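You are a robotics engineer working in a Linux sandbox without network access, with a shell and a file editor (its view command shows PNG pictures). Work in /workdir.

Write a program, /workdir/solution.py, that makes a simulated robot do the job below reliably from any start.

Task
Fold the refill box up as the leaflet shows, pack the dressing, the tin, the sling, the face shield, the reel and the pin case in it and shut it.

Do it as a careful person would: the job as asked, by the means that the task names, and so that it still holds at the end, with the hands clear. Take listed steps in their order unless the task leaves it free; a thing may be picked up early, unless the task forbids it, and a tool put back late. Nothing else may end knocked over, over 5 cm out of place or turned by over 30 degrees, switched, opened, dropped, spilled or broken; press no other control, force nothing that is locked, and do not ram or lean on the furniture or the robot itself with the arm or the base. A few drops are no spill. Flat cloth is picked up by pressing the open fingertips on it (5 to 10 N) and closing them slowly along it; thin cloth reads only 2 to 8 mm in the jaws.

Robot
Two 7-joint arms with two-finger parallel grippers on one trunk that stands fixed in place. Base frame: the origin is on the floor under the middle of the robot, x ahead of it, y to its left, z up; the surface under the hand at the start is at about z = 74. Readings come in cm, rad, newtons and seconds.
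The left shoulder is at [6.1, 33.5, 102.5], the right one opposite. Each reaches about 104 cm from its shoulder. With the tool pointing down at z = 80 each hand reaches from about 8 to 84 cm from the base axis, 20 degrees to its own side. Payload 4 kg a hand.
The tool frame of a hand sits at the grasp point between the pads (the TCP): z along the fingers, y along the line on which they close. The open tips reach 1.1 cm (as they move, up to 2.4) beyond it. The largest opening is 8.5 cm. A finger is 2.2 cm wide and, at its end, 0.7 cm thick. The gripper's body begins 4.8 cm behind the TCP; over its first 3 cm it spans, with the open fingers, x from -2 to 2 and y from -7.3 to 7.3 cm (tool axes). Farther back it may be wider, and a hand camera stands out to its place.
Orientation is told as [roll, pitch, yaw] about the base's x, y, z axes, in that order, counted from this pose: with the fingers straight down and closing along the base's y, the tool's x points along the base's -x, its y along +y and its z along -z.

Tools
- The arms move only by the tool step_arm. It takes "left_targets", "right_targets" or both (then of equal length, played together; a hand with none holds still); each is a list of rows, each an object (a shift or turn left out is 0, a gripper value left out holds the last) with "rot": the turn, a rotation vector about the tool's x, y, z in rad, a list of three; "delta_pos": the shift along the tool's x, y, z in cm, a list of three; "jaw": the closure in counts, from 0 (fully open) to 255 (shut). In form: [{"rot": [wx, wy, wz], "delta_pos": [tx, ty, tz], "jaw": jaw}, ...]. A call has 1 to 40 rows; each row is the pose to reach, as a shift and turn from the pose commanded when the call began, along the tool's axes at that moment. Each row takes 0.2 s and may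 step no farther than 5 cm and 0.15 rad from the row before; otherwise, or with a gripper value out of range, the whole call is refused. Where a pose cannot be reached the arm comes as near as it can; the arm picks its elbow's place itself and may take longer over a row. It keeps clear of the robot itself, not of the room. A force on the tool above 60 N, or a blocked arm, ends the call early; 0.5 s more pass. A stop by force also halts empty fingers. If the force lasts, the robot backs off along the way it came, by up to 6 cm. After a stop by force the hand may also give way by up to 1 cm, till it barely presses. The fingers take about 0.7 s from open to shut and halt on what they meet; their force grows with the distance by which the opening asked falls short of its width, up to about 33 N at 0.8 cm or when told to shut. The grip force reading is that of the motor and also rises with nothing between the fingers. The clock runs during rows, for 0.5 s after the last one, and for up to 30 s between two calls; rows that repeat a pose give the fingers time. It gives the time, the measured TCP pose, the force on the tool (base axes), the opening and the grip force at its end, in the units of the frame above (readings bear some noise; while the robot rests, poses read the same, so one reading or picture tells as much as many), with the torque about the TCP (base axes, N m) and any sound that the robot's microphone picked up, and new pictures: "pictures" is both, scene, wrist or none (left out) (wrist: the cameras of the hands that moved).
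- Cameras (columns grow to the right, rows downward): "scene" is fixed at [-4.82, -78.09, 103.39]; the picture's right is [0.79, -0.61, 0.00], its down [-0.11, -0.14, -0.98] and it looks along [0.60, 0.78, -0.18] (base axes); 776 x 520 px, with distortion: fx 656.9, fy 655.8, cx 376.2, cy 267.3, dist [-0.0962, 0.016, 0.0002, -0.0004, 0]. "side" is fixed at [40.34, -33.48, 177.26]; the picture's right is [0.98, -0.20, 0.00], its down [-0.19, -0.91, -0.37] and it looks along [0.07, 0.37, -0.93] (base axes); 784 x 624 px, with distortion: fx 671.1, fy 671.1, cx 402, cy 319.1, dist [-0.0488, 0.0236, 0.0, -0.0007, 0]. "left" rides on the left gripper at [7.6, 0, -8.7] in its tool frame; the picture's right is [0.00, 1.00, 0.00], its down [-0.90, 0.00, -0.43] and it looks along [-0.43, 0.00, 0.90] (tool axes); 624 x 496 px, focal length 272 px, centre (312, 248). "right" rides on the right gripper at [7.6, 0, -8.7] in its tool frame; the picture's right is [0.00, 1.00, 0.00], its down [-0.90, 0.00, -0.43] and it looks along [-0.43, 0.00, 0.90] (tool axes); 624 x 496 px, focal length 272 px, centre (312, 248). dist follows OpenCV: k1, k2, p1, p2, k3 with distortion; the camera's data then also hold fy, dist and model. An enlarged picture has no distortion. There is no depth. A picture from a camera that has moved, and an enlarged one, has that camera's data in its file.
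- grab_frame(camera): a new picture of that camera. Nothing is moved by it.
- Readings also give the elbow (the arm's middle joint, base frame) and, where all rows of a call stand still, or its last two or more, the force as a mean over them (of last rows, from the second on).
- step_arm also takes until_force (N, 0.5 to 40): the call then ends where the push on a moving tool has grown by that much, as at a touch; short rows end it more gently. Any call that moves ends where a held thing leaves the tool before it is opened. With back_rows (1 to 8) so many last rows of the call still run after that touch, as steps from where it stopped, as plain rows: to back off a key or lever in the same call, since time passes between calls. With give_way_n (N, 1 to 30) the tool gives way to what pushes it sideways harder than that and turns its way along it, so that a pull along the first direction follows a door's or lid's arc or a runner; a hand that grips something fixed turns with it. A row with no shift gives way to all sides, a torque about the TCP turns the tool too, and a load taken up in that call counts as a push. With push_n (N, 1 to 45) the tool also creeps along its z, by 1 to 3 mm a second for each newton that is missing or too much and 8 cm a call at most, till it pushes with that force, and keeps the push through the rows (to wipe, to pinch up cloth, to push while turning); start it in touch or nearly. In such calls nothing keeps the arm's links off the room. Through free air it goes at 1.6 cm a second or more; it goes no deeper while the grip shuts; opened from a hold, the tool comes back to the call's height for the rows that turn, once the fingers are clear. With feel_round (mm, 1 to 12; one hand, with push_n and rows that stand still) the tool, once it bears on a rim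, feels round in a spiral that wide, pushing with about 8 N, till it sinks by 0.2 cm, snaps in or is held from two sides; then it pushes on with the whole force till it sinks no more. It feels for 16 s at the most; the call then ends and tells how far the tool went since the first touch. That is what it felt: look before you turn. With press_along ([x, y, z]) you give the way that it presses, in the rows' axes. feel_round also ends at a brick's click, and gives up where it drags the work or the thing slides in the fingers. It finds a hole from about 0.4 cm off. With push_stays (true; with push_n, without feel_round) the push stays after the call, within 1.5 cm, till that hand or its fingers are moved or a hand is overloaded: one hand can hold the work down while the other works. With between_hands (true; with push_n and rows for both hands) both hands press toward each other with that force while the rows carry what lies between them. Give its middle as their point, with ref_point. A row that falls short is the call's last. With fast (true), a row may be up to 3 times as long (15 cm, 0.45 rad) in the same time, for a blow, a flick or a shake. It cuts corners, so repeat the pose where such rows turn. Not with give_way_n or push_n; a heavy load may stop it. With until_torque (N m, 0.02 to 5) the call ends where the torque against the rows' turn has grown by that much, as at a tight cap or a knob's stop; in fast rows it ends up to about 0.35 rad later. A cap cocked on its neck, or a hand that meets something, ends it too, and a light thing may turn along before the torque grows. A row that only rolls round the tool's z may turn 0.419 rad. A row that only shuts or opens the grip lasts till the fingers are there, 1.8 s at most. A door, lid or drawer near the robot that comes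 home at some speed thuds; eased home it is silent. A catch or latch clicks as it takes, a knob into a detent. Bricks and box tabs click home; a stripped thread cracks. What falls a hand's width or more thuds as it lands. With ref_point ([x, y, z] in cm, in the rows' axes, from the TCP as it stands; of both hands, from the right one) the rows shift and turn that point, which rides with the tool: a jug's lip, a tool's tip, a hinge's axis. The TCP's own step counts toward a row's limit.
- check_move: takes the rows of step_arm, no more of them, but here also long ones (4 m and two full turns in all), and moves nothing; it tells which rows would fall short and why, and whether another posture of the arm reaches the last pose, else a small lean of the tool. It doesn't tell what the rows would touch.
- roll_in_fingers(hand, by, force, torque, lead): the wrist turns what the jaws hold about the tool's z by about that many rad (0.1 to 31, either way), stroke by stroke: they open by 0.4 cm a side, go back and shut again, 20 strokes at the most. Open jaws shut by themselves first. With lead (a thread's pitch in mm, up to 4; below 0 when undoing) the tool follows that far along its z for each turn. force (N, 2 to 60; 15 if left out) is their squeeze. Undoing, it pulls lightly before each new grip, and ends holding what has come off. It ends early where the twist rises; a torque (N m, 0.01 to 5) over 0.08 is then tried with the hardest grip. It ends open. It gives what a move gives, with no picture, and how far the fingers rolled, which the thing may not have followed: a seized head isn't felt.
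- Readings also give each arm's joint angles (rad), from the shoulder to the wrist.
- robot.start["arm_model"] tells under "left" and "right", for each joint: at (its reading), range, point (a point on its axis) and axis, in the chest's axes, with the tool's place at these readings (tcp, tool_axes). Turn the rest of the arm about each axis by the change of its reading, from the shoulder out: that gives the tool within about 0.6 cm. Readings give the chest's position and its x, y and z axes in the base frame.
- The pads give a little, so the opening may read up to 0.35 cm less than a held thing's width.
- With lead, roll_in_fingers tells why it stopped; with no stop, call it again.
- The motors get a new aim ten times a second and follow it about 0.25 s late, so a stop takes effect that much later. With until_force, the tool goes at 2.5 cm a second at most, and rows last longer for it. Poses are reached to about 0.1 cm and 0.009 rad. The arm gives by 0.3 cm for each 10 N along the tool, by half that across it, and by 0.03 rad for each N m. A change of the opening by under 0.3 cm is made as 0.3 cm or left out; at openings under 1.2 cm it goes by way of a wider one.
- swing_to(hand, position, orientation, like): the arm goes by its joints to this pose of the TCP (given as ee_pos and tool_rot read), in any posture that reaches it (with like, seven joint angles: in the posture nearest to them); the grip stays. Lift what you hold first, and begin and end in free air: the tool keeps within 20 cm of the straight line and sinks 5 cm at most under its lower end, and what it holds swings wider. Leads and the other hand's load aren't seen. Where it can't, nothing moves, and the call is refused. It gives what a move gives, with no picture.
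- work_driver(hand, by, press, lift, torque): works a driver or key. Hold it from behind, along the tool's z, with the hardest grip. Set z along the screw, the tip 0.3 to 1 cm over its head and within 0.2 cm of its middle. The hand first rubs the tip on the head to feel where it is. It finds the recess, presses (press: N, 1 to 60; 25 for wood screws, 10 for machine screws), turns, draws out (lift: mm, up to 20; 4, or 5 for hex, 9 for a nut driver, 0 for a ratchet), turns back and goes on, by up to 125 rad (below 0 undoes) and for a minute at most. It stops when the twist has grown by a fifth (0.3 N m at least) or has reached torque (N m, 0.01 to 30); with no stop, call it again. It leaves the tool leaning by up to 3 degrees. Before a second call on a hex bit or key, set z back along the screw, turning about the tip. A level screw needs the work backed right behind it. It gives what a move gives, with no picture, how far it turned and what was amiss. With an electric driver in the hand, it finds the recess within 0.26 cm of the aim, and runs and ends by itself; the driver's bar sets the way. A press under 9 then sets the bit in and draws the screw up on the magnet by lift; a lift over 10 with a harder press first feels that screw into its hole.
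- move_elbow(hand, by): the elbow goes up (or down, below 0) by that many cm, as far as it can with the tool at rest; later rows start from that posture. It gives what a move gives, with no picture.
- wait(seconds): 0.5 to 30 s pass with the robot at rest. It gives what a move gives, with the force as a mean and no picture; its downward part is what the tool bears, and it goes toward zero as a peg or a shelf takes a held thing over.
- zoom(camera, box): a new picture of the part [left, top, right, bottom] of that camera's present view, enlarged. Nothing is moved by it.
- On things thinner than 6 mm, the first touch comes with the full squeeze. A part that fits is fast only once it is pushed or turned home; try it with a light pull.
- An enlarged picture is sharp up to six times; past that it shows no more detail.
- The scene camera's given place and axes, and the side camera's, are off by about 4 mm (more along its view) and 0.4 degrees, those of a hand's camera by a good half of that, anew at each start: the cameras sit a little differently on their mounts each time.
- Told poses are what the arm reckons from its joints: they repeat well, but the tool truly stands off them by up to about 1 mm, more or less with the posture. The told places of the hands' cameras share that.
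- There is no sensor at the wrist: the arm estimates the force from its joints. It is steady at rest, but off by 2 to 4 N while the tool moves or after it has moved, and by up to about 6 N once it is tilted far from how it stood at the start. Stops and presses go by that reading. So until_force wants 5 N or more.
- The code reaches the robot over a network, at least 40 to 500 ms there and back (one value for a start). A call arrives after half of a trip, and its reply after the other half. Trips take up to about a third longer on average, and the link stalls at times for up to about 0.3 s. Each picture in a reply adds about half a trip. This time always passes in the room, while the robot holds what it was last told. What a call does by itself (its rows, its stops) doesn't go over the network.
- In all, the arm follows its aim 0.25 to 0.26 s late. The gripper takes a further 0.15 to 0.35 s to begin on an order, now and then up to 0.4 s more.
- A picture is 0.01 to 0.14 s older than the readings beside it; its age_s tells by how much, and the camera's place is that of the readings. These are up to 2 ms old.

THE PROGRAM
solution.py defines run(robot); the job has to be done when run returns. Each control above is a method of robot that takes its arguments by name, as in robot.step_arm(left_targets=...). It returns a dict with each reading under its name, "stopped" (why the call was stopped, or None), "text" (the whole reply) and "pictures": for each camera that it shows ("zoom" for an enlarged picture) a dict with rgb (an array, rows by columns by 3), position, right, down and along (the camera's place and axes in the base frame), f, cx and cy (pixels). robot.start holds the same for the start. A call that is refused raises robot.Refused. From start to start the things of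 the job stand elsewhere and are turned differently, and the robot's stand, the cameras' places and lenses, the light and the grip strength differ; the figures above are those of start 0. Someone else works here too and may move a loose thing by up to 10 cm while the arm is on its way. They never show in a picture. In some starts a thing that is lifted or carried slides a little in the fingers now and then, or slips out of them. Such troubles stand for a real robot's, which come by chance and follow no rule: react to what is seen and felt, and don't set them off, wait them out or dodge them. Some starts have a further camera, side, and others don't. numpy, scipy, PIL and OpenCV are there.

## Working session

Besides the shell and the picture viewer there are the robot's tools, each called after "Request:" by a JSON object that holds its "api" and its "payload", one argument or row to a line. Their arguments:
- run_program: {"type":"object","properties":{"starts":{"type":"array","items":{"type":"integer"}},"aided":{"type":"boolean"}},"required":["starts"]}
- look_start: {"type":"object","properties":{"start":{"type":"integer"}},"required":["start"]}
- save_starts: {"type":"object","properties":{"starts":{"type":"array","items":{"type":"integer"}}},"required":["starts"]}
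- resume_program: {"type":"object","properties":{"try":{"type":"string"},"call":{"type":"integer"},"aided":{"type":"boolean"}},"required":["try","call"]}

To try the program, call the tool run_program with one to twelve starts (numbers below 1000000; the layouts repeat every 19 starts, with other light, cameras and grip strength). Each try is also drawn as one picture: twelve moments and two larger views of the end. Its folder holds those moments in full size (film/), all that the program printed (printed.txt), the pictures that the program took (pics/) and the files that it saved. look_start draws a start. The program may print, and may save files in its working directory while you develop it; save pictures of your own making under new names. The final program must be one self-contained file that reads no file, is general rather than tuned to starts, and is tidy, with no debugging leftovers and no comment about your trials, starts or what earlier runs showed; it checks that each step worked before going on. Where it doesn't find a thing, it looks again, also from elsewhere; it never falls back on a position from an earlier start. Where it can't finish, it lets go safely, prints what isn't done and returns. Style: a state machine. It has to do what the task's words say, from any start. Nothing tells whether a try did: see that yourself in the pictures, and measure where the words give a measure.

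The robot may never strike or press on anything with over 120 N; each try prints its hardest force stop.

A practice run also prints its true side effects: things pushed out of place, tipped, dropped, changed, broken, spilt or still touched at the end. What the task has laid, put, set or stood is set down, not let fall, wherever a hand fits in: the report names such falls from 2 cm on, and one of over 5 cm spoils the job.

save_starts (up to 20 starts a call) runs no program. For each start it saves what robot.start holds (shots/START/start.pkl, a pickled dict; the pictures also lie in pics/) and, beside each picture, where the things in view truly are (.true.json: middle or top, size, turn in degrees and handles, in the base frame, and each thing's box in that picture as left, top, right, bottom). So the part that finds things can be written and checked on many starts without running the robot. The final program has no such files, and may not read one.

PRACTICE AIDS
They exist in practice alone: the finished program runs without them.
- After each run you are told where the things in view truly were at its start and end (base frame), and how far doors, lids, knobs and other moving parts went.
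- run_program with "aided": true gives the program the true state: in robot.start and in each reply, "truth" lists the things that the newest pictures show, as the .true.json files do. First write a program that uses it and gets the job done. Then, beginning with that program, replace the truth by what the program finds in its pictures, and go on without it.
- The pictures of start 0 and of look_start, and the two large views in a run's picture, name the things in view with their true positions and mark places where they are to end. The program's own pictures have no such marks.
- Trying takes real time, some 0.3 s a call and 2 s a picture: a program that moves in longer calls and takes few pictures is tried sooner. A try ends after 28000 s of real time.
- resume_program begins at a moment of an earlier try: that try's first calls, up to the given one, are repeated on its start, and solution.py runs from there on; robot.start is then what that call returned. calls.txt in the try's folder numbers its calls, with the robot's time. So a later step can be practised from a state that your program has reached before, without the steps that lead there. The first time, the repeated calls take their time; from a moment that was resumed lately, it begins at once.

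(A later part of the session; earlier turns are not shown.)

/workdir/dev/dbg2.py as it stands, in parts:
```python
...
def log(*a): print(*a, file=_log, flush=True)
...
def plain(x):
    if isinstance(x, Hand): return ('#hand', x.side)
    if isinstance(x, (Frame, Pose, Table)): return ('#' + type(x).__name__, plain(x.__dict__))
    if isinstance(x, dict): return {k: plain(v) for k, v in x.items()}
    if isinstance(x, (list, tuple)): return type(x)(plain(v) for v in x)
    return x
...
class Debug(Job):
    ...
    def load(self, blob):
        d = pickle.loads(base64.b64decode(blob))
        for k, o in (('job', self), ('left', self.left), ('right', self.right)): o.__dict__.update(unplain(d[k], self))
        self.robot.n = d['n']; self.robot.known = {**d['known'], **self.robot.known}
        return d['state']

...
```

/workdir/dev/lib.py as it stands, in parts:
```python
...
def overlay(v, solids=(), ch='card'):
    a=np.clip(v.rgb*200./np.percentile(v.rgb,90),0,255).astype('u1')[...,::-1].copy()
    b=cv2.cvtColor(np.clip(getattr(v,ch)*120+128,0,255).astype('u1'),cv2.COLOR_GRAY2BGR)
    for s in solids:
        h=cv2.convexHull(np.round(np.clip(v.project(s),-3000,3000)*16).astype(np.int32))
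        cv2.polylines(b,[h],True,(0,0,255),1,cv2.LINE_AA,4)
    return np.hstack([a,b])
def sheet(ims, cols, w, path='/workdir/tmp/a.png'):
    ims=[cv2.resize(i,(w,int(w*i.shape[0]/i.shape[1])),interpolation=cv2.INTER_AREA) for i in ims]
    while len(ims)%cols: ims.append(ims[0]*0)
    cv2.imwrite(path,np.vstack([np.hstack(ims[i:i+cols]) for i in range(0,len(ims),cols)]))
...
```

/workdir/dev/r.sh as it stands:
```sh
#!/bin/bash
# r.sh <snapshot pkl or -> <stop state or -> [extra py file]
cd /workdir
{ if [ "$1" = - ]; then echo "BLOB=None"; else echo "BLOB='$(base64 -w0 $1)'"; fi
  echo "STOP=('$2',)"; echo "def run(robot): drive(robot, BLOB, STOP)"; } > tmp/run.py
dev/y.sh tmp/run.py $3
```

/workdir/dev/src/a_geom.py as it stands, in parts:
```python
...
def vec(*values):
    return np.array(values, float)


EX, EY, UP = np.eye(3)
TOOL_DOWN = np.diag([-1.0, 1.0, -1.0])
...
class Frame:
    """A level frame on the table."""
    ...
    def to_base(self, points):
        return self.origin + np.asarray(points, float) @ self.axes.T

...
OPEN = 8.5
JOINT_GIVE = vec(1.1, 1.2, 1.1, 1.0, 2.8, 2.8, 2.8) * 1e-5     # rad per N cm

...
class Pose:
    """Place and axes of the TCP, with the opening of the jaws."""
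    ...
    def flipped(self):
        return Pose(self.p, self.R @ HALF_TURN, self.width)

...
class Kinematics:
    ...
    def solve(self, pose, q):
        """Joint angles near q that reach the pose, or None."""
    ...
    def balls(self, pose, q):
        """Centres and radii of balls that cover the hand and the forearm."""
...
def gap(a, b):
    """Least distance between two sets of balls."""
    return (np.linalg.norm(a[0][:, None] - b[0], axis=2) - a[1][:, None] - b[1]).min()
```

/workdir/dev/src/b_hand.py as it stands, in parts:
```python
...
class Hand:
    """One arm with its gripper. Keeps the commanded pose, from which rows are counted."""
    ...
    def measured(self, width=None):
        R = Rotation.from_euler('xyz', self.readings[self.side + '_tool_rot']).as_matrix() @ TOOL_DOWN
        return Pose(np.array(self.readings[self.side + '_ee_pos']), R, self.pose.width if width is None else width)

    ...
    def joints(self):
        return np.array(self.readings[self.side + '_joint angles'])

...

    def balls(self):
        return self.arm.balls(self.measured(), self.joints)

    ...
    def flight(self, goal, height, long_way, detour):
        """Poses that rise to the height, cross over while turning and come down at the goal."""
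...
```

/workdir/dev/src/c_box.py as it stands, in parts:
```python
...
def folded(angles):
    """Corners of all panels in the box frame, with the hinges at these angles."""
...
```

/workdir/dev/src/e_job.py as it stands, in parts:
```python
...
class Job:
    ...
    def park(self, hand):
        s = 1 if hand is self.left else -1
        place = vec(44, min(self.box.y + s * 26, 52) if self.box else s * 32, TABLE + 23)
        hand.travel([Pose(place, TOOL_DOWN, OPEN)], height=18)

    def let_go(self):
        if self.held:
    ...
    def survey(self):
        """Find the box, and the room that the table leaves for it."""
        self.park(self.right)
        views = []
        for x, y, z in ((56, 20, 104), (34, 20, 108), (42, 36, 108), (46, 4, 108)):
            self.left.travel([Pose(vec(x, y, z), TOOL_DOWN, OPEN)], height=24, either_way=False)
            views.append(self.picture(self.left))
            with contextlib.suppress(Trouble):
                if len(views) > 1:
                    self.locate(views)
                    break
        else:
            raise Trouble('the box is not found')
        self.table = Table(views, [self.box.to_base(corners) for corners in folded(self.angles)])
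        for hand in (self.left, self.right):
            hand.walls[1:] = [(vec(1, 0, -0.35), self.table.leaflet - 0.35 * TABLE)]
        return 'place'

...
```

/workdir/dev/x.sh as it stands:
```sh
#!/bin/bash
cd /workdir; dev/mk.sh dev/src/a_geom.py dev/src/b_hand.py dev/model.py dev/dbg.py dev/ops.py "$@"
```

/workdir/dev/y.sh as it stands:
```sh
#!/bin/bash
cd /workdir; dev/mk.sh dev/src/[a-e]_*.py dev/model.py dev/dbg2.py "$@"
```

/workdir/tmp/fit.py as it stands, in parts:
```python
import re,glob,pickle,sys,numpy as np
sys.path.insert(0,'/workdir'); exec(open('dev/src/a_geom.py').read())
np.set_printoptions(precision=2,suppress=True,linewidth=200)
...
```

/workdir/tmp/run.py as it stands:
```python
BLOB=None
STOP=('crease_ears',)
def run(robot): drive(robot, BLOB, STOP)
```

```bash
cd /workdir; grep -h "LOOK\|STATE\|EXC\|Trouble\|weak" runs/045*/log.txt
```

```text
[0] STATE survey t=0  box=38.1,17.8,-86
[5] LOOK [ 38.1   17.85 -86.38] err [ 0.    0.05 -0.38] 1.00 1671
[5] STATE place t=7  box=38.1,17.8,-86
    raise Trouble(f'no free way for the {self.side} hand')
<run_path>.Trouble: no free way for the right hand
[6] EXC t=11 |l e=[ 0.03 -0.   -0.03] F=[0.5 0.1 2. ] w=8.52 |r e=[ 0.01  0.   -0.01] F=[-0.3 -0.5  0. ] w=8.52  box=38.1,17.8,-86
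[0] STATE survey t=0  box=41.7,33.5,-110
[5] LOOK [  41.7    33.4  -110.19] err [ 0.   -0.1  -0.19] 0.99 1708
[5] STATE place t=7  box=41.7,33.5,-110
[9] LOOK [  41.77   33.6  -110.31] err [ 0.07  0.1  -0.31] 0.96 1841
[17] LOOK [ 45.85  24.17 -15.44] err [ 0.05 -0.13 -0.44] 0.99 1518
[21] LOOK [ 45.9   24.27 -15.56] err [ 0.1  -0.03 -0.56] 0.97 1854
[29] LOOK [47.88 24.03 -2.88] err [0.08 0.03 0.12] 0.97 1762
[29] STATE crease_ears t=56  box=47.8,24.0,-3
[0] STATE survey t=0  box=36.8,24.6,0
[5] LOOK [36.95 24.48  0.31] err [ 0.15 -0.12  0.31] 1.00 1764
[5] STATE place t=7  box=36.8,24.6,0
[9] LOOK [36.95 24.63  0.44] err [0.15 0.03 0.44] 0.98 1711
[17] LOOK [46.58 16.5  -1.12] err [ 0.08  0.   -0.12] 0.99 1694
[17] STATE crease_ears t=30  box=46.5,16.5,-1
```

```bash
cd /workdir; cat >> dev/dbg2.py <<'EOF'
_travel = Hand.travel
def travel(self, work, *a, **k):
    try: return _travel(self, work, *a, **k)
    except Trouble as e:
        if 'no free way' in str(e):
            pickle.dump(dict(readings={k: v for k, v in self.readings.items() if k not in ('pictures', 'truth')}, side=self.side, work=plain(list(work)), pose=plain(self.pose), other=plain(self.other.pose), walls=self.walls, a=a, k=k), open('noway%03d.pkl' % self.robot.n, 'wb'))
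        raise
Hand.travel = travel
EOF
cat > dev/noway.py <<'EOF'
exec(open('/workdir/dev/lib.py').read())
d=pickle.load(open(sys.argv[1],'rb')); R=d['readings']
H={s:Hand(None,R,s) for s in ('left','right')}; H['left'].other,H['right'].other=H['right'],H['left']
h=H[d['side']]; P=lambda x: Pose(**x[1]); h.pose=P(d['pose']); h.other.pose=P(d['other']); work=[P(x) for x in d['work']]; h.walls=d['walls']
print(h.side,'at',h.pose.p,h.joints,'other',h.other.pose.p,h.other.joints,'first',work[0].p,work[0].R[:,2],'last',work[-1].p)
for poses in (work,[q.flipped() for q in work]):
    for lw in (0,1):
        path=h.flight(poses[0],d['k'].get('height',12),lw,0*UP); q=h.joints; g=[]
        for i,p in enumerate(path[1:-1:2]+poses):
            q0=q; q=h.arm.solve(p,q)
            if q is None: print('  fail at',i-len(path[1:-1:2]),p.p,q0); break
            g.append(gap(h.arm.balls(p,q),h.other.balls()))
        print(len(path),np.round(g,0),q)
EOF
dev/r.sh runs/045_start1/s005.pkl crease_ears
```

```text
(no output)
```

Request:
{"api": "resume_program", "payload": {
  "try": "045_start1",
  "call": 5,
  "aided": true
}}

```text
start 1: the program ran to its end; ended at 11 s after 1 calls; force stops 0; side effects: none; picture: runs/046_start1/film.png
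truly, at the start (base frame, cm): refill box middle [38.1, 17.8, 74.1], turned -86.0 degrees; dressing middle [53.8, -25.0, 75.3], turned -60.0 degrees; refill box inside top [38.3, 17.8, 74.3], turned -86.0 degrees; tin middle [49.4, -16.8, 75.3], turned -67.0 degrees; sling middle [46.2, -29.1, 75.4], turned -57.0 degrees; face shield middle [38.7, -33.2, 75.3], turned -65.0 degrees; reel middle [41.8, -20.8, 75.2], turned -64.0 degrees; pin case middle [34.2, -24.9, 75.2], turned -61.0 degrees; refill box right lid wing middle [58.9, 7.0, 74.1], turned to 0.0 degrees (shut 90.0, open 0.0); refill box right back ear middle [49.0, 5.4, 74.1], turned to 0.0 degrees (shut 90.0, open 0.0); refill box lid middle [57.8, 19.1, 74.1], turned to 0.0 degrees (shut 90.0, open 0.0); refill box back wall middle [48.2, 18.5, 74.1], turned to -0.0 degrees (shut 90.0, open 0.0); refill box right side middle [38.9, 4.7, 74.1], turned to 0.0 degrees (shut 90.0, open 0.0); refill box lid flap middle [67.0, 19.6, 74.1], turned to 0.0 degrees (shut 90.0, open 0.0); refill tray middle [44.0, -25.0, 74.6], turned -62.0 degrees; refill box left lid wing middle [57.4, 31.1, 74.1], turned to 0.0 degrees (shut 90.0, open 0.0)
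truly, at the end (base frame, cm): refill box middle [38.1, 17.8, 74.1], turned -86.0 degrees; dressing middle [53.8, -25.0, 75.3], turned -60.0 degrees; refill box inside top [38.3, 17.8, 74.3], turned -86.0 degrees; tin middle [49.4, -16.8, 75.3], turned -67.0 degrees; sling middle [46.2, -29.1, 75.4], turned -57.0 degrees; face shield middle [38.7, -33.2, 75.3], turned -65.0 degrees; reel middle [41.8, -20.8, 75.2], turned -64.0 degrees; pin case middle [34.2, -24.9, 75.2], turned -61.0 degrees; refill box left lid wing middle [57.4, 31.1, 74.1], turned to 0.0 degrees (shut 90.0, open 0.0); refill box left back ear middle [47.4, 31.5, 74.1], turned to 0.0 degrees (shut 90.0, open 0.0); refill box lid middle [57.8, 19.1, 74.1], turned to 0.0 degrees (shut 90.0, open 0.0); refill box lid flap middle [67.0, 19.6, 74.1], turned to 0.0 degrees (shut 90.0, open 0.0); refill box back wall middle [48.2, 18.5, 74.1], turned to -0.0 degrees (shut 90.0, open 0.0); refill tray middle [44.0, -25.0, 74.6], turned -62.0 degrees; refill box left side middle [37.3, 30.9, 74.1], turned to 0.0 degrees (shut 90.0, open 0.0); refill box right lid wing middle [58.9, 7.0, 74.1], turned to 0.0 degrees (shut 90.0, open 0.0)
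truly, parts that move: refill box right lid wing turns from 90 (shut) to 0 (open) degrees: 0 at the start, 0 to 0 on the way, 0 at the end; refill box right back ear turns from 90 (shut) to 0 (open) degrees: 0 at the start, 0 to 0 on the way, 0 at the end; refill box lid turns from 90 (shut) to 0 (open) degrees: 0 at the start, 0 to 0 on the way, 0 at the end; refill box back wall turns from 90 (shut) to 0 (open) degrees: -0 at the start, -0 to -0 on the way, -0 at the end; refill box right side turns from 90 (shut) to 0 (open) degrees: 0 at the start, 0 to 0 on the way, 0 at the end; refill box lid flap turns from 90 (shut) to 0 (open) degrees: 0 at the start, 0 to 0 on the way, 0 at the end; refill box left lid wing turns from 90 (shut) to 0 (open) degrees: 0 at the start, 0 to 0 on the way, 0 at the end; refill box left back ear turns from 90 (shut) to 0 (open) degrees: 0 at the start, 0 to 0 on the way, 0 at the end
```

```bash
cd /workdir; python3 dev/noway.py runs/046*/noway*.pkl
```

```text
right at [ 44. -32.  97.] [ 2.2  -0.8   1.5   1.85  0.81  1.42  2.25] other [59.14 31.23 87.79] [-0.18  0.65 -0.35  1.56  0.3   0.88  2.78] first [29.57  4.81 87.79] [ 0.08  0.07 -0.99] last [60.62  6.57 76.79]
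  fail at -4 [34.66 -8.18 91.04] [ 2.83 -0.46  1.99  2.03  0.54  0.92  0.75]
19 [49. 45. 42. 37. 33.] None
  fail at -8 [ 37.05 -14.28  92.56] [ 2.73 -1.23  1.14  2.02  1.1   1.75  2.99]
29 [49. 48. 46. 43. 41. 39.] None
  fail at -2 [32.77 -3.37 89.84] [ 2.77 -0.77  1.61  2.04  0.88  1.18  2.03]
11 [47. 41. 35.] None
  fail at -8 [34.75 -8.4  91.1 ] [ 2.99 -0.41  2.16  2.03  0.45  0.86 -1.2 ]
41 [50. 48. 47. 44. 41. 39. 37. 36. 35. 35. 34. 33.] None
```

```bash
cd /workdir; python3 - <<'EOF'
exec(open('dev/lib.py').read())
for k in range(19):
    s=pickle.load(open(f'shots/{k}/start.pkl','rb'))
    print(k,*(f"{np.array(s[h+'_joint angles'])} el {np.round(s[h+'_elbow'])} p {np.round(s[h+'_ee_pos'])} r {np.round(s[h+'_tool_rot'],1)}" for h in ('left','right')))
EOF
grep -h "q=" runs/02[0-4]*/log.txt runs/03[5-8]*/log.txt | sed 's/.*\] \([a-zA-Z:]*\) .*q=\(\[[^]]*\]\).*|\([lr]\).*/\3 \1 \2/' | sort | uniq | head -50
```

```text
0 [ 0.13  0.61 -0.53  1.3   0.3   1.32  2.48] el [ 30.  30. 137.] p [53. 11. 99.] r [0. 0. 0.] [ 0.49  0.46  0.92  1.62 -0.38  1.25 -2.64] el [ 23. -25. 140.] p [ 50. -38.  99.] r [0. 0. 0.]
1 [ 0.24  0.62 -0.46  1.16  0.27  1.41  2.47] el [ 30.  28. 137.] p [ 54.   8. 101.] r [ 0.  0. -0.] [ 2.11 -0.69  1.35  1.64  0.68  1.66  2.39] el [ 20. -55. 135.] p [ 43. -33. 108.] r [ 0. -0. -0.]
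2 [-0.03  0.34 -0.67  1.51  0.21  1.36  2.48] el [ 20.  34. 142.] p [ 43.  15. 105.] r [0. 0. 0.] [-0.12  0.33 -0.77  1.48  0.23  1.43  2.49] el [ 19. -35. 142.] p [ 43. -16. 107.] r [0. 0. 0.]
3 [ 0.13  0.34 -0.53  1.38  0.17  1.47  2.49] el [ 20.  32. 142.] p [ 44.  12. 108.] r [0. 0. 0.] [-0.71  0.61 -1.43  1.52  0.6   1.53  2.43] el [ 23. -49. 137.] p [ 47. -28. 106.] r [ 0.  0. -0.]
4 [ 0.4   0.5  -0.35  1.43  0.18  1.24  2.38] el [ 25.  26. 139.] p [46.  5. 98.] r [0. 0. 0.] [-0.04  0.58  0.63  1.37 -0.34  1.3  -2.47] el [ 30. -34. 137.] p [ 53. -53.  98.] r [0. 0. 0.]
5 [-0.14  0.48 -0.73  1.34  0.32  1.43  2.57] el [ 25.  36. 140.] p [ 51.  19. 105.] r [0. 0. 0.] [-0.01  0.36 -0.7   1.43  0.23  1.44  2.45] el [ 20. -34. 142.] p [ 44. -13. 107.] r [-0.  0. -0.]
6 [-0.12  0.23 -0.63  1.53  0.14  1.43  2.63] el [ 15.  35. 144.] p [ 42.  19. 108.] r [ 0.  0. -0.] [ 0.02  0.59 -0.7   1.26  0.37  1.41  2.45] el [ 29. -33. 138.] p [ 53. -13. 102.] r [0. 0. 0.]
7 [-0.18  0.47 -0.65  1.54  0.29  1.23  2.62] el [ 24.  37. 140.] p [50. 22. 99.] r [ 0.  0. -0.] [-0.24  0.52 -0.86  1.4   0.39  1.4   2.52] el [ 26. -39. 139.] p [ 50. -20. 103.] r [ 0.  0. -0.]
8 [-0.15  0.56 -0.77  1.46  0.39  1.28  2.49] el [ 27.  37. 139.] p [51. 18. 99.] r [ 0. -0. -0.] [-0.28  0.28 -0.86  1.54  0.21  1.41  2.54] el [ 17. -37. 143.] p [ 42. -19. 107.] r [ 0.  0. -0.]
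9 [-0.01  0.58 -0.67  1.37  0.36  1.31  2.48] el [ 29.  34. 138.] p [52. 15. 99.] r [-0.  0.  0.] [ 0.61  0.4   1.11  1.62 -0.36  1.35 -2.6 ] el [ 20. -24. 141.] p [ 47. -39. 103.] r [0. 0. 0.]
10 [ 0.12  0.36 -0.53  1.46  0.18  1.37  2.48] el [ 20.  32. 142.] p [ 44.  12. 105.] r [ 0.  0. -0.] [-0.61  0.67 -1.38  1.55  0.66  1.46  2.34] el [ 26. -49. 136.] p [ 48. -26. 102.] r [ 0. -0. -0.]
11 [ 0.1   0.6  -0.56  1.32  0.32  1.31  2.48] el [ 30.  31. 137.] p [53. 12. 99.] r [0. 0. 0.] [-0.57  0.6  -1.02  1.58  0.53  1.26  2.6 ] el [ 25. -46. 138.] p [ 51. -30.  97.] r [0. 0. 0.]
12 [-0.21  0.5  -0.82  1.38  0.36  1.42  2.54] el [ 25.  38. 140.] p [ 51.  20. 104.] r [ 0. -0.  0.] [ 0.43  0.67  0.93  1.33 -0.53  1.39 -2.67] el [ 30. -23. 135.] p [ 58. -36.  98.] r [0. 0. 0.]
13 [-0.03  0.39 -0.76  1.43  0.26  1.43  2.41] el [ 21.  34. 142.] p [ 44.  13. 106.] r [-0.  0. -0.] [ 0.41  0.62  0.91  1.36 -0.49  1.39 -2.65] el [ 29. -24. 136.] p [ 57. -38.  99.] r [0. 0. 0.]
14 [ 0.08  0.59 -0.6   1.28  0.33  1.36  2.47] el [ 29.  32. 137.] p [ 53.  12. 100.] r [0. 0. 0.] [-0.78  0.56 -1.44  1.49  0.55  1.57  2.5 ] el [ 21. -49. 139.] p [ 46. -30. 108.] r [0. 0. 0.]
15 [-0.35  0.49 -0.83  1.6   0.38  1.22  2.59] el [ 24.  40. 140.] p [49. 24. 98.] r [ 0. -0.  0.] [-0.09  0.35 -0.76  1.52  0.25  1.36  2.45] el [ 20. -35. 142.] p [ 44. -15. 105.] r [ 0. -0.  0.]
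16 [ 0.49  0.46  0.84  1.49 -0.35  1.35 -2.77] el [ 23.  25. 140.] p [ 52.  35. 102.] r [ 0. -0. -0.] [ 0.38  0.41 -0.29  1.34  0.12  1.41  2.47] el [ 21. -27. 141.] p [ 45.  -8. 105.] r [ 0.  0. -0.]
17 [ 0.33  0.41 -0.38  1.34  0.15  1.41  2.44] el [ 22.  28. 141.] p [ 45.   8. 105.] r [ 0.  0. -0.] [-0.73  0.6  -1.45  1.52  0.6   1.54  2.44] el [ 23. -50. 138.] p [ 46. -29. 106.] r [ 0. -0. -0.]
18 [ 2.31 -0.82  1.4   1.48  0.82  1.75  2.35] el [ 27.  55. 132.] p [ 49.  32. 107.] r [-0.  0.  0.] [ 0.29  0.44 -0.43  1.41  0.18  1.34  2.41] el [ 23. -28. 141.] p [ 45.  -8. 102.] r [-0.  0.  0.]
l hold: [-0.47  1.08 -0.71  1.45  0.15  0.98  1.87]
l lift: [ 0.01  1.05 -0.39  1.15  0.37  1.08  1.15]
l lift: [ 0.05  0.86  0.62  1.71 -0.72  0.85 -2.18]
l lift: [ 0.2   1.14 -0.58  1.    0.63  1.19  2.4 ]
l lift: [-0.01  0.95  0.26  1.32 -0.24  0.97 -1.25]
l lift: [-0.17  0.59  0.12  2.27 -0.4   0.23 -0.92]
l lift: [-0.27  1.07 -0.64  1.23  0.58  1.02  2.74]
l lift: [-0.32  0.66 -0.52  2.25  0.71  0.38  2.36]
r diag: [ 0.28  1.1  -1.01  1.6   0.95  0.93  2.13]
r hold: [ 0.6   1.26 -0.67  0.92  0.34  0.63  0.63]
r hold: [ 0.74  0.87 -0.14  1.65  0.54  0.11 -0.41]
r hold: [ 1.02  0.9  -0.01  1.43  0.43  0.59 -1.06]
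r lift: [ 0.55  0.94 -0.2   1.34  0.14  0.83 -0.75]
r lift: [ 0.65  0.96 -0.18  1.28  0.13  0.85 -0.84]
r lift: [ 0.76  0.84 -0.2   1.6   0.17  0.67 -1.02]
r lift: [ 1.14  0.97  0.25  1.26 -0.18  0.9  -2.46]
```

```bash
cd /workdir; python3 - <<'EOF'
s=open('dev/src/b_hand.py').read()
s=s.replace('''    def balls(self):
''','''    def straighten(self):
        """Swing the arm to its usual posture, with the elbow out, if it is far from it. The tool ends where it is."""
        if self.joints[1] > 0.1 and self.joints[2] < 0.2:
            return
        orientation = Rotation.from_matrix(self.pose.R @ TOOL_DOWN).as_euler('xyz')
        for roll in (2.4, 0, -2.4):
            like = self.arm.solve(self.pose, np.r_[USUAL_POSTURE, roll])
            if like is not None and like[2] < 0:
                with contextlib.suppress(self.robot.Refused):
                    self.readings.update(self.robot.swing_to(hand=self.side, position=self.pose.p.tolist(),
                                                             orientation=orientation.tolist(), like=like.tolist()))
                    self.pose = self.measured()
                    return

    def balls(self):
''')
open('dev/src/b_hand.py','w').write(s)
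s=open('dev/src/a_geom.py').read()
s=s.replace('''JOINT_GIVE =''','''USUAL_POSTURE = vec(0, 0.5, -0.7, 1.5, 0.35, 1.3)
JOINT_GIVE =''')
open('dev/src/a_geom.py','w').write(s)
s=open('dev/src/e_job.py').read()
s=s.replace('''OPEN)], height=18)
''','''OPEN)], height=18)
        hand.straighten()
''')
s=s.replace('''height=24, either_way=False)
''','''height=24, either_way=False)
            self.left.straighten()
''')
open('dev/src/e_job.py','w').write(s)
EOF
dev/r.sh - erect
```

```text
(no output)
```

Request:
{"api": "run_program", "payload": {
  "starts": [1,18],
  "aided": true
}}

```text
start 1: the program ran to its end; ended at 231 s after 114 calls; force stops 0; side effects: rf is still touched; picture: runs/047_start1/film.png
truly, at the start (base frame, cm): refill box middle [38.1, 17.8, 74.1], turned -86.0 degrees; dressing middle [53.8, -25.0, 75.3], turned -60.0 degrees; refill box inside top [38.3, 17.8, 74.3], turned -86.0 degrees; tin middle [49.4, -16.8, 75.3], turned -67.0 degrees; sling middle [46.2, -29.1, 75.4], turned -57.0 degrees; face shield middle [38.7, -33.2, 75.3], turned -65.0 degrees; reel middle [41.8, -20.8, 75.2], turned -64.0 degrees; pin case middle [34.2, -24.9, 75.2], turned -61.0 degrees; refill box right lid wing middle [58.9, 7.0, 74.1], turned to 0.0 degrees (shut 90.0, open 0.0); refill box right back ear middle [49.0, 5.4, 74.1], turned to 0.0 degrees (shut 90.0, open 0.0); refill box lid middle [57.8, 19.1, 74.1], turned to 0.0 degrees (shut 90.0, open 0.0); refill box back wall middle [48.2, 18.5, 74.1], turned to -0.0 degrees (shut 90.0, open 0.0); refill box right side middle [38.9, 4.7, 74.1], turned to 0.0 degrees (shut 90.0, open 0.0); refill box lid flap middle [67.0, 19.6, 74.1], turned to 0.0 degrees (shut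 90.0, open 0.0); refill tray middle [44.0, -25.0, 74.6], turned -62.0 degrees; refill box left lid wing middle [57.4, 31.1, 74.1], turned to 0.0 degrees (shut 90.0, open 0.0)
truly, at the end (base frame, cm): refill box middle [47.2, 16.9, 74.1], turned -1.0 degrees; dressing middle [53.8, -25.0, 75.3], turned -60.0 degrees; refill box inside top [47.2, 17.1, 74.3], turned -1.0 degrees; tin middle [49.4, -16.8, 75.3], turned -67.0 degrees; sling middle [46.2, -29.1, 75.4], turned -57.0 degrees; face shield middle [38.7, -33.2, 75.3], turned -65.0 degrees; reel middle [41.8, -20.8, 75.2], turned -64.0 degrees; pin case middle [34.2, -24.9, 75.2], turned -61.0 degrees; refill box back wall middle [47.4, 27.0, 74.2], turned to 0.0 degrees (shut 90.0, open 0.0); refill box right back ear middle [60.4, 24.0, 76.9], turned to 89.6 degrees (shut 90.0, open 0.0); refill box right side middle [60.3, 16.6, 74.2], turned to 0.0 degrees (shut 90.0, open 0.0); refill box left front ear middle [36.8, 9.8, 77.9], turned to 89.7 degrees (shut 90.0, open 0.0); refill box left side middle [34.8, 17.1, 75.9], turned to 46.4 degrees (shut 90.0, open 0.0); refill box left back ear middle [37.0, 24.4, 77.8], turned to 89.5 degrees (shut 90.0, open 0.0); refill box lid middle [47.6, 36.6, 74.2], turned to -0.0 degrees (shut 90.0, open 0.0); refill box front wall middle [47.0, 7.1, 75.4], turned to 31.3 degrees (shut 90.0, open 0.0)
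truly, parts that move: refill box right lid wing turns from 90 (shut) to 0 (open) degrees: 0 at the start, 0 to 0 on the way, 0 at the end; refill box right back ear turns from 90 (shut) to 0 (open) degrees: 0 at the start, 0 to 172 on the way, 89.6 at the end; refill box lid turns from 90 (shut) to 0 (open) degrees: 0 at the start, -0.1 to 0 on the way, -0 at the end; refill box back wall turns from 90 (shut) to 0 (open) degrees: -0 at the start, -0 to 0.1 on the way, 0 at the end; refill box right side turns from 90 (shut) to 0 (open) degrees: 0 at the start, 0 to 0.1 on the way, 0 at the end; refill box lid flap turns from 90 (shut) to 0 (open) degrees: 0 at the start, 0 to 0.1 on the way, 0.1 at the end; refill box left lid wing turns from 90 (shut) to 0 (open) degrees: 0 at the start, -0.3 to 0.2 on the way, 0.2 at the end; refill box left back ear turns from 90 (shut) to 0 (open) degrees: 0 at the start, 0 to 172 on the way, 89.5 at the end

start 18: the program ran to its end; ended at 29 s after 11 calls; force stops 0; side effects: none; picture: runs/047_start18/film.png
truly, at the start (base frame, cm): refill box middle [48.2, 36.1, 74.1], turned -36.0 degrees; dressing middle [62.7, -6.4, 75.3], turned -98.0 degrees; refill box inside top [48.3, 36.2, 74.3], turned -36.0 degrees; tin middle [64.4, 2.9, 75.3], turned -105.0 degrees; sling middle [54.2, -4.9, 75.4], turned -95.0 degrees; face shield middle [45.8, -3.3, 75.3], turned -103.0 degrees; reel middle [55.9, 4.4, 75.2], turned -102.0 degrees; pin case middle [47.4, 5.9, 75.2], turned -99.0 degrees; refill tray middle [55.1, -0.2, 74.6], turned -100.0 degrees; refill box front wall middle [42.3, 27.9, 74.1], turned to -0.0 degrees (shut 90.0, open 0.0); refill box wall top middle [40.6, 25.6, 74.1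], turned to -0.0 degrees (shut 90.0, open 0.0); refill box right side middle [58.8, 28.3, 74.1], turned to 0.0 degrees (shut 90.0, open 0.0); refill box right front ear middle [52.8, 20.1, 74.1], turned to -0.0 degrees (shut 90.0, open 0.0); refill box inner wall middle [39.0, 23.4, 74.1], turned to -0.0 degrees (shut 90.0, open 0.0); refill box back wall middle [54.2, 44.2, 74.1], turned to -0.0 degrees (shut 90.0, open 0.0); refill box left side middle [37.6, 43.8, 74.1], turned to 0.0 degrees (shut 90.0, open 0.0)
truly, at the end (base frame, cm): refill box middle [48.2, 36.1, 74.1], turned -36.0 degrees; dressing middle [62.7, -6.4, 75.3], turned -98.0 degrees; refill box inside top [48.3, 36.2, 74.3], turned -36.0 degrees; tin middle [64.4, 2.9, 75.3], turned -105.0 degrees; sling middle [54.2, -4.9, 75.4], turned -95.0 degrees; face shield middle [45.8, -3.3, 75.3], turned -103.0 degrees; reel middle [55.9, 4.4, 75.2], turned -102.0 degrees; pin case middle [47.4, 5.9, 75.2], turned -99.0 degrees; refill box right lid wing middle [69.8, 45.2, 74.1], turned to 0.0 degrees (shut 90.0, open 0.0); refill box left front ear middle [31.6, 35.5, 74.1], turned to -0.0 degrees (shut 90.0, open 0.0); refill box left side middle [37.6, 43.8, 74.1], turned to 0.0 degrees (shut 90.0, open 0.0); refill box right back ear middle [64.8, 36.5, 74.1], turned to 0.0 degrees (shut 90.0, open 0.0); refill box lid middle [59.8, 52.0, 74.1], turned to 0.0 degrees (shut 90.0, open 0.0); refill box front wall middle [42.3, 27.9, 74.1], turned to -0.0 degrees (shut 90.0, open 0.0); refill box wall top middle [40.6, 25.6, 74.1], turned to -0.0 degrees (shut 90.0, open 0.0); refill box lid flap middle [65.2, 59.4, 74.1], turned to 0.0 degrees (shut 90.0, open 0.0)
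truly, parts that move: refill box front wall turns from 90 (shut) to 0 (open) degrees: -0 at the start, -0 to -0 on the way, -0 at the end; refill box wall top turns from 90 (shut) to 0 (open) degrees: -0 at the start, -0 to -0 on the way, -0 at the end; refill box right side turns from 90 (shut) to 0 (open) degrees: 0 at the start, 0 to 0 on the way, 0 at the end; refill box right front ear turns from 90 (shut) to 0 (open) degrees: -0 at the start, -0 to -0 on the way, -0 at the end; refill box inner wall turns from 90 (shut) to 0 (open) degrees: -0 at the start, -0 to -0 on the way, -0 at the end; refill box back wall turns from 90 (shut) to 0 (open) degrees: -0 at the start, -0 to -0 on the way, -0 at the end; refill box left side turns from 90 (shut) to 0 (open) degrees: 0 at the start, 0 to 0 on the way, 0 at the end; refill box right back ear turns from 90 (shut) to 0 (open) degrees: 0 at the start, 0 to 0 on the way, 0 at the end
```

```bash
cd /workdir; cat > dev/g.sh <<'EOF'
#!/bin/bash
# short log of all starts of the last run
cd /workdir; n=${1:-$(ls runs | tail -1 | cut -c1-3)}
for d in runs/${n}_*; do echo "== $d"; grep -h "LOOK\|STATE\|EXC\|Trouble\|TROUBLE\|weak\|Error\|^      (" $d/log.txt | cut -c1-${2:-170} | sed 's/e=\[0. 0. 0.\] //g; s/  */ /g'; done; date
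EOF
chmod +x dev/g.sh; dev/g.sh
```

```text
== runs/047_start1
[0] STATE survey t=0 box=38.1,17.8,-86
[7] LOOK [ 38.18 17.85 -86.31] err [ 0.08 0.05 -0.31] 1.00 1677
[7] STATE place t=17 box=38.1,17.8,-86
[11] LOOK [ 38.08 17.85 -86.31] err [-0.02 0.05 -0.31] 0.97 1604
[19] LOOK [ 42.4 14.1 -19. ] err [ 0.1 -0.1 0. ] 0.99 1513
[23] LOOK [ 42.35 14.1 -19.12] err [ 0.05 -0.1 -0.12] 0.98 1865
[31] LOOK [46.82 16.17 -1.5 ] err [ 0.12 -0.03 -0.5 ] 0.99 1629
[31] STATE crease_ears t=64 box=46.7,16.2,-1
[34] LOOK [46.85 15.97 -1.38] err [ 0.15 -0.23 -0.38] 0.98 1176
[39] LOOK [46.75 16.22 -1.56] err [-0.05 -0.08 -0.56] 0.98 714
[47] LOOK [46.77 16.4 -0.88] err [-0.03 0. 0.12] 0.99 759 far front ear=91(89)
[49] LOOK [46.82 16.28 -0.88] err [ 0.02 -0.12 0.12] 0.98 883
[57] LOOK [46.82 16.35 -1.06] err [ 0.02 -0.05 -0.06] 0.98 885 far back ear=88(90)
[59] LOOK [46.92 16.35 -0.75] err [ 0.12 -0.05 0.25] 1.00 1061
[67] LOOK [46.9 16.38 -0.5 ] err [ 0.1 -0.02 0.5 ] 1.00 1032 near back ear=88(90)
 (68 step_arm) stopped in row 2 (right hand): the held thing left the tool; the commanded pose is now the measured one
[73] LOOK [46.95 16.43 -0.62] err [ 0.05 -0.17 0.38] 0.95 1323
[78] LOOK [47.02 16.48 -0.38] err [ 0.12 -0.12 0.62] 0.95 875
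[86] LOOK [46.97 16.63 -1.12] err [ 0.07 -0.07 -0.12] 0.97 861 near front ear=92(90)
[86] STATE crease_inner_wall t=178 LBE=90 LFE=90 RBE=90 RFE=89 box=46.9,16.7,-1
[88] LOOK [47. 16.63 -1.38] err [ 0.1 -0.07 -0.38] 0.96 1020
[96] LOOK [47.02 16.68 -1.38] err [ 0.02 -0.12 -0.38] 0.96 972 wall top=44(10) inner wall=20(54)
[96] STATE raise_front_wall t=197 IW=54 RBE=90 RFE=89 WT=10 box=47.0,16.8,-1
[98] LOOK [47.02 16.68 -1.38] err [ 0.02 -0.12 -0.38] 0.95 1085
[104] LOOK [47.1 16.85 -1.44] err [ 0.1 -0.05 -0.44] 0.97 944 front wall=30(31)
[104] STATE raise_near_side t=210 FW=31 IW=54 RBE=90 RFE=89 WT=11 box=47.0,16.9,-1
[106] LOOK [47.07 17.27 -1.38] err [ 0.07 0.37 -0.38] 0.92 1057
[114] LOOK [47.17 17.2 -1.44] err [-0.03 0.3 -0.44] 0.91 1266 near side=48(46)
[114] STATE erect t=230 FW=31 LBE=90 LFE=90 LS=46 RBE=90 box=47.2,16.9,-1
== runs/047_start18
[0] STATE survey t=0 box=48.2,36.1,-36
[7] LOOK [ 48.5 36.35 -36. ] err [0.3 0.25 0. ] 0.94 1548
[7] STATE place t=17 box=48.2,36.1,-36
 weak fit 0.86 1700 [ 48.33 36.05 -36.44]
 weak fit 0.86 1700 [ 48.33 36.05 -36.44]
 weak fit 0.86 1700 [ 48.33 36.05 -36.44]
 raise Trouble('the box is not to be seen as it should be')
<run_path>.Trouble: the box is not to be seen as it should be
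[11] EXC t=27 |l e=[-0.12 0.13 0. ] F=[ 0.2 -0.9 -0.1] w=8.52 |r e=[-0.07 0.07 0.02] F=[ 1.2 -1.2 0. ] w=8.52 box=48.2,36.1,-36
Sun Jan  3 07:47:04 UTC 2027
```

```bash
cd /workdir; cat > dev/v.py <<'EOF'
exec(open('/workdir/dev/lib.py').read())
ims=[]
for f in sys.argv[1:]:
    v,d=load(f); b=Frame(*d['box']) if d['box'] else None
    a=overlay(v,[b.to_base(c) for c in folded(d['angles'])] if b else []); cv2.putText(a,f[5:],(3,14),0,.6,(0,0,255),1); ims.append(a)
sheet(ims,1 if len(ims)<3 else 2,1100 if len(ims)<3 else 800)
EOF
python3 dev/v.py runs/047_start18/v01[01].pkl runs/047_start18/v007.pkl runs/047_start1/v114.pkl; grep -h "p3\|  back\| set" runs/020*/log.txt runs/019*/log.txt| cut -c1-200 | tail -12; sed -n '/^\[86\] STATE/,/^\[104\] STATE/p' runs/047_start1/log.txt | cut -c1-170
```

```text
[12]   back t=29 RFE=88 box=[51.9, 19.1, 74.1],0,0
[20]   back t=45 RBE=88 RFE=88? box=[51.9, 19.0, 74.1],0,0
[27]   back t=60 LBE=89 RBE=88? RFE=88? box=[51.9, 19.0, 74.1],0,0
[40]   back t=88 LBE=89? LFE=89 RBE=88 RFE=88 box=[51.7, 18.7, 74.1],0,0
[46]   p3 t=102 |r e=[0.16 0.01 0.4 ] F=[-0.1 -0.6  7.4] w=4.08 IW=39 LBE=89? LFE=89 RBE=88 RFE=88 WT=142 box=[51.7, 18.7, 74.1],0,0
[47]   back t=104 IW=22 LBE=89? LFE=89? RBE=88 RFE=88 WT=78 box=[51.7, 18.7, 74.1],0,0
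[53]   set t=116 |r e=[ 0.01 -0.    0.1 ] F=[0.4 0.9 0.1] w=8.48 FW=37 IW=22 LBE=89? LFE=89 RBE=88 RFE=88? WT=78 box=[51.8, 18.7, 74.1],0,0
[61]   back t=132 FW=37? IW=22 LBE=89 LFE=89 LS=46 RBE=88 RFE=88? WT=78? box=[52.1, 18.6, 74.1],0,0
[9]   p3 t=164 |r e=[0.2  0.15 0.44] F=[-0.7 -1.   7.1] w=4.04 IW=43 LBE=88 LFE=88 LS=46? RBE=88 RFE=89 RS=46? WT=138 box=[52.7, 18.8, 74.1],-2,0
[12]   back t=168 IW=38 LBE=88 LFE=88 LS=46? RBE=88 RFE=88 RS=46? WT=135 box=[52.7, 18.8, 74.1],-2,0
[86] STATE crease_inner_wall t=178 LBE=90 LFE=90 RBE=90 RFE=89 box=46.9,16.7,-1
[87]   travel/travel t=182 |r e=[-0.03  0.08  0.04] F=[-1.1 -0.7 -0.1] w=8.52 RBE=90 RFE=89 box=46.9,16.7,-1
[88] LOOK [47.   16.63 -1.38] err [ 0.1  -0.07 -0.38] 0.96 1020
[89]   raise_panel/lift t=185 |r e=[-0.17  0.05 -0.06] F=[ 1.   0.3 -0.7] w=8.52 LFE=90 RBE=90 box=46.9,16.7,-1
[90]   feel/shift t=187 |r e=[0. 0. 0.] F=[ 0.3 -0.6 -0.1] w=8.52 LFE=90 RBE=90 box=46.9,16.7,-1
[91]   raise_panel/lift t=188 |r e=[ 0.09 -0.82 -0.04] F=[ -1.1 -12.8   1.5] w=8.56 LFE=90 RBE=90 RFE=89 box=46.9,16.7,-1
[92]   raise_panel/lift t=190 |r e=[ 0.11 -0.69  0.24] F=[ -2.8 -11.8   6.7] w=8.56 IW=28 LFE=90 RBE=90 RFE=89 WT=23 box=47.0,16.8,-1
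[93]   crease_inner_wall/raise_panel t=191 |r e=[0.08 0.04 0.01] F=[ 0.6 -0.6 -0.2] w=8.52 IW=9 LFE=90 RBE=90 RFE=89 WT=7 box=47.0,16.8,-1
[94]   crease_inner_wall/raise_panel t=194 |r e=[ 0.12 -0.32  0.06] F=[ 1.  -5.3  0.7] w=4.12 FW=10 IW=109 LFE=90 RBE=90 RFE=89 WT=26 box=47.0,16.8,-1
[95]   drive/crease_inner_wall t=197 |r e=[0.05 0.02 0.04] F=[ 0.8 -1.5 -0.7] w=8.47 IW=54 RBE=90 RFE=89 WT=10 box=47.0,16.8,-1
[96] LOOK [47.02 16.68 -1.38] err [ 0.02 -0.12 -0.38] 0.96 972 wall top=44(10) inner wall=20(54)
[96] STATE raise_front_wall t=197 IW=54 RBE=90 RFE=89 WT=10 box=47.0,16.8,-1
[97]   travel/travel t=199 |r e=[0.06 0.01 0.07] F=[-0.3  3.1  0.8] w=8.47 IW=54 LFE=90 RBE=90 WT=10 box=47.0,16.8,-1
[98] LOOK [47.02 16.68 -1.38] err [ 0.02 -0.12 -0.38] 0.95 1085
[99]   raise_front_wall/lift t=202 |r e=[ 0.04 -0.04 -0.1 ] F=[ 0.4 -1.2 -0.3] w=8.52 IW=68 LFE=90 RBE=90 WT=13 box=47.0,16.8,-1
[100]   feel/shift t=204 |r e=[0. 0. 0.] F=[-0.2 -1.9  0.3] w=8.52 IW=68 LFE=90 RBE=90 WT=12 box=47.0,16.8,-1
[101]   raise_front_wall/lift t=205 |r e=[ 0.07 -1.12 -0.05] F=[ -1.6 -16.4   6.2] w=8.56 IW=84 LFE=90 RBE=90 WT=15 box=47.0,16.9,-1
[102]   raise_front_wall/lift t=207 |r e=[ 0.09 -0.24  0.44] F=[-2.2 -6.2  9.5] w=8.56 FW=68 IW=72 LFE=90 RBE=90 WT=18 box=47.0,16.9,-1
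[103]   drive/raise_front_wall t=210 |r e=[ 0.11 -0.03 -0.08] F=[ 0.3 -0.4 -0.6] w=8.47 FW=31 IW=54 RBE=90 RFE=89 WT=11 box=47.0,16.9,-1
[104] LOOK [47.1  16.85 -1.44] err [ 0.1  -0.05 -0.44] 0.97 944 front wall=30(31)
[104] STATE raise_near_side t=210 FW=31 IW=54 RBE=90 RFE=89 WT=11 box=47.0,16.9,-1
```

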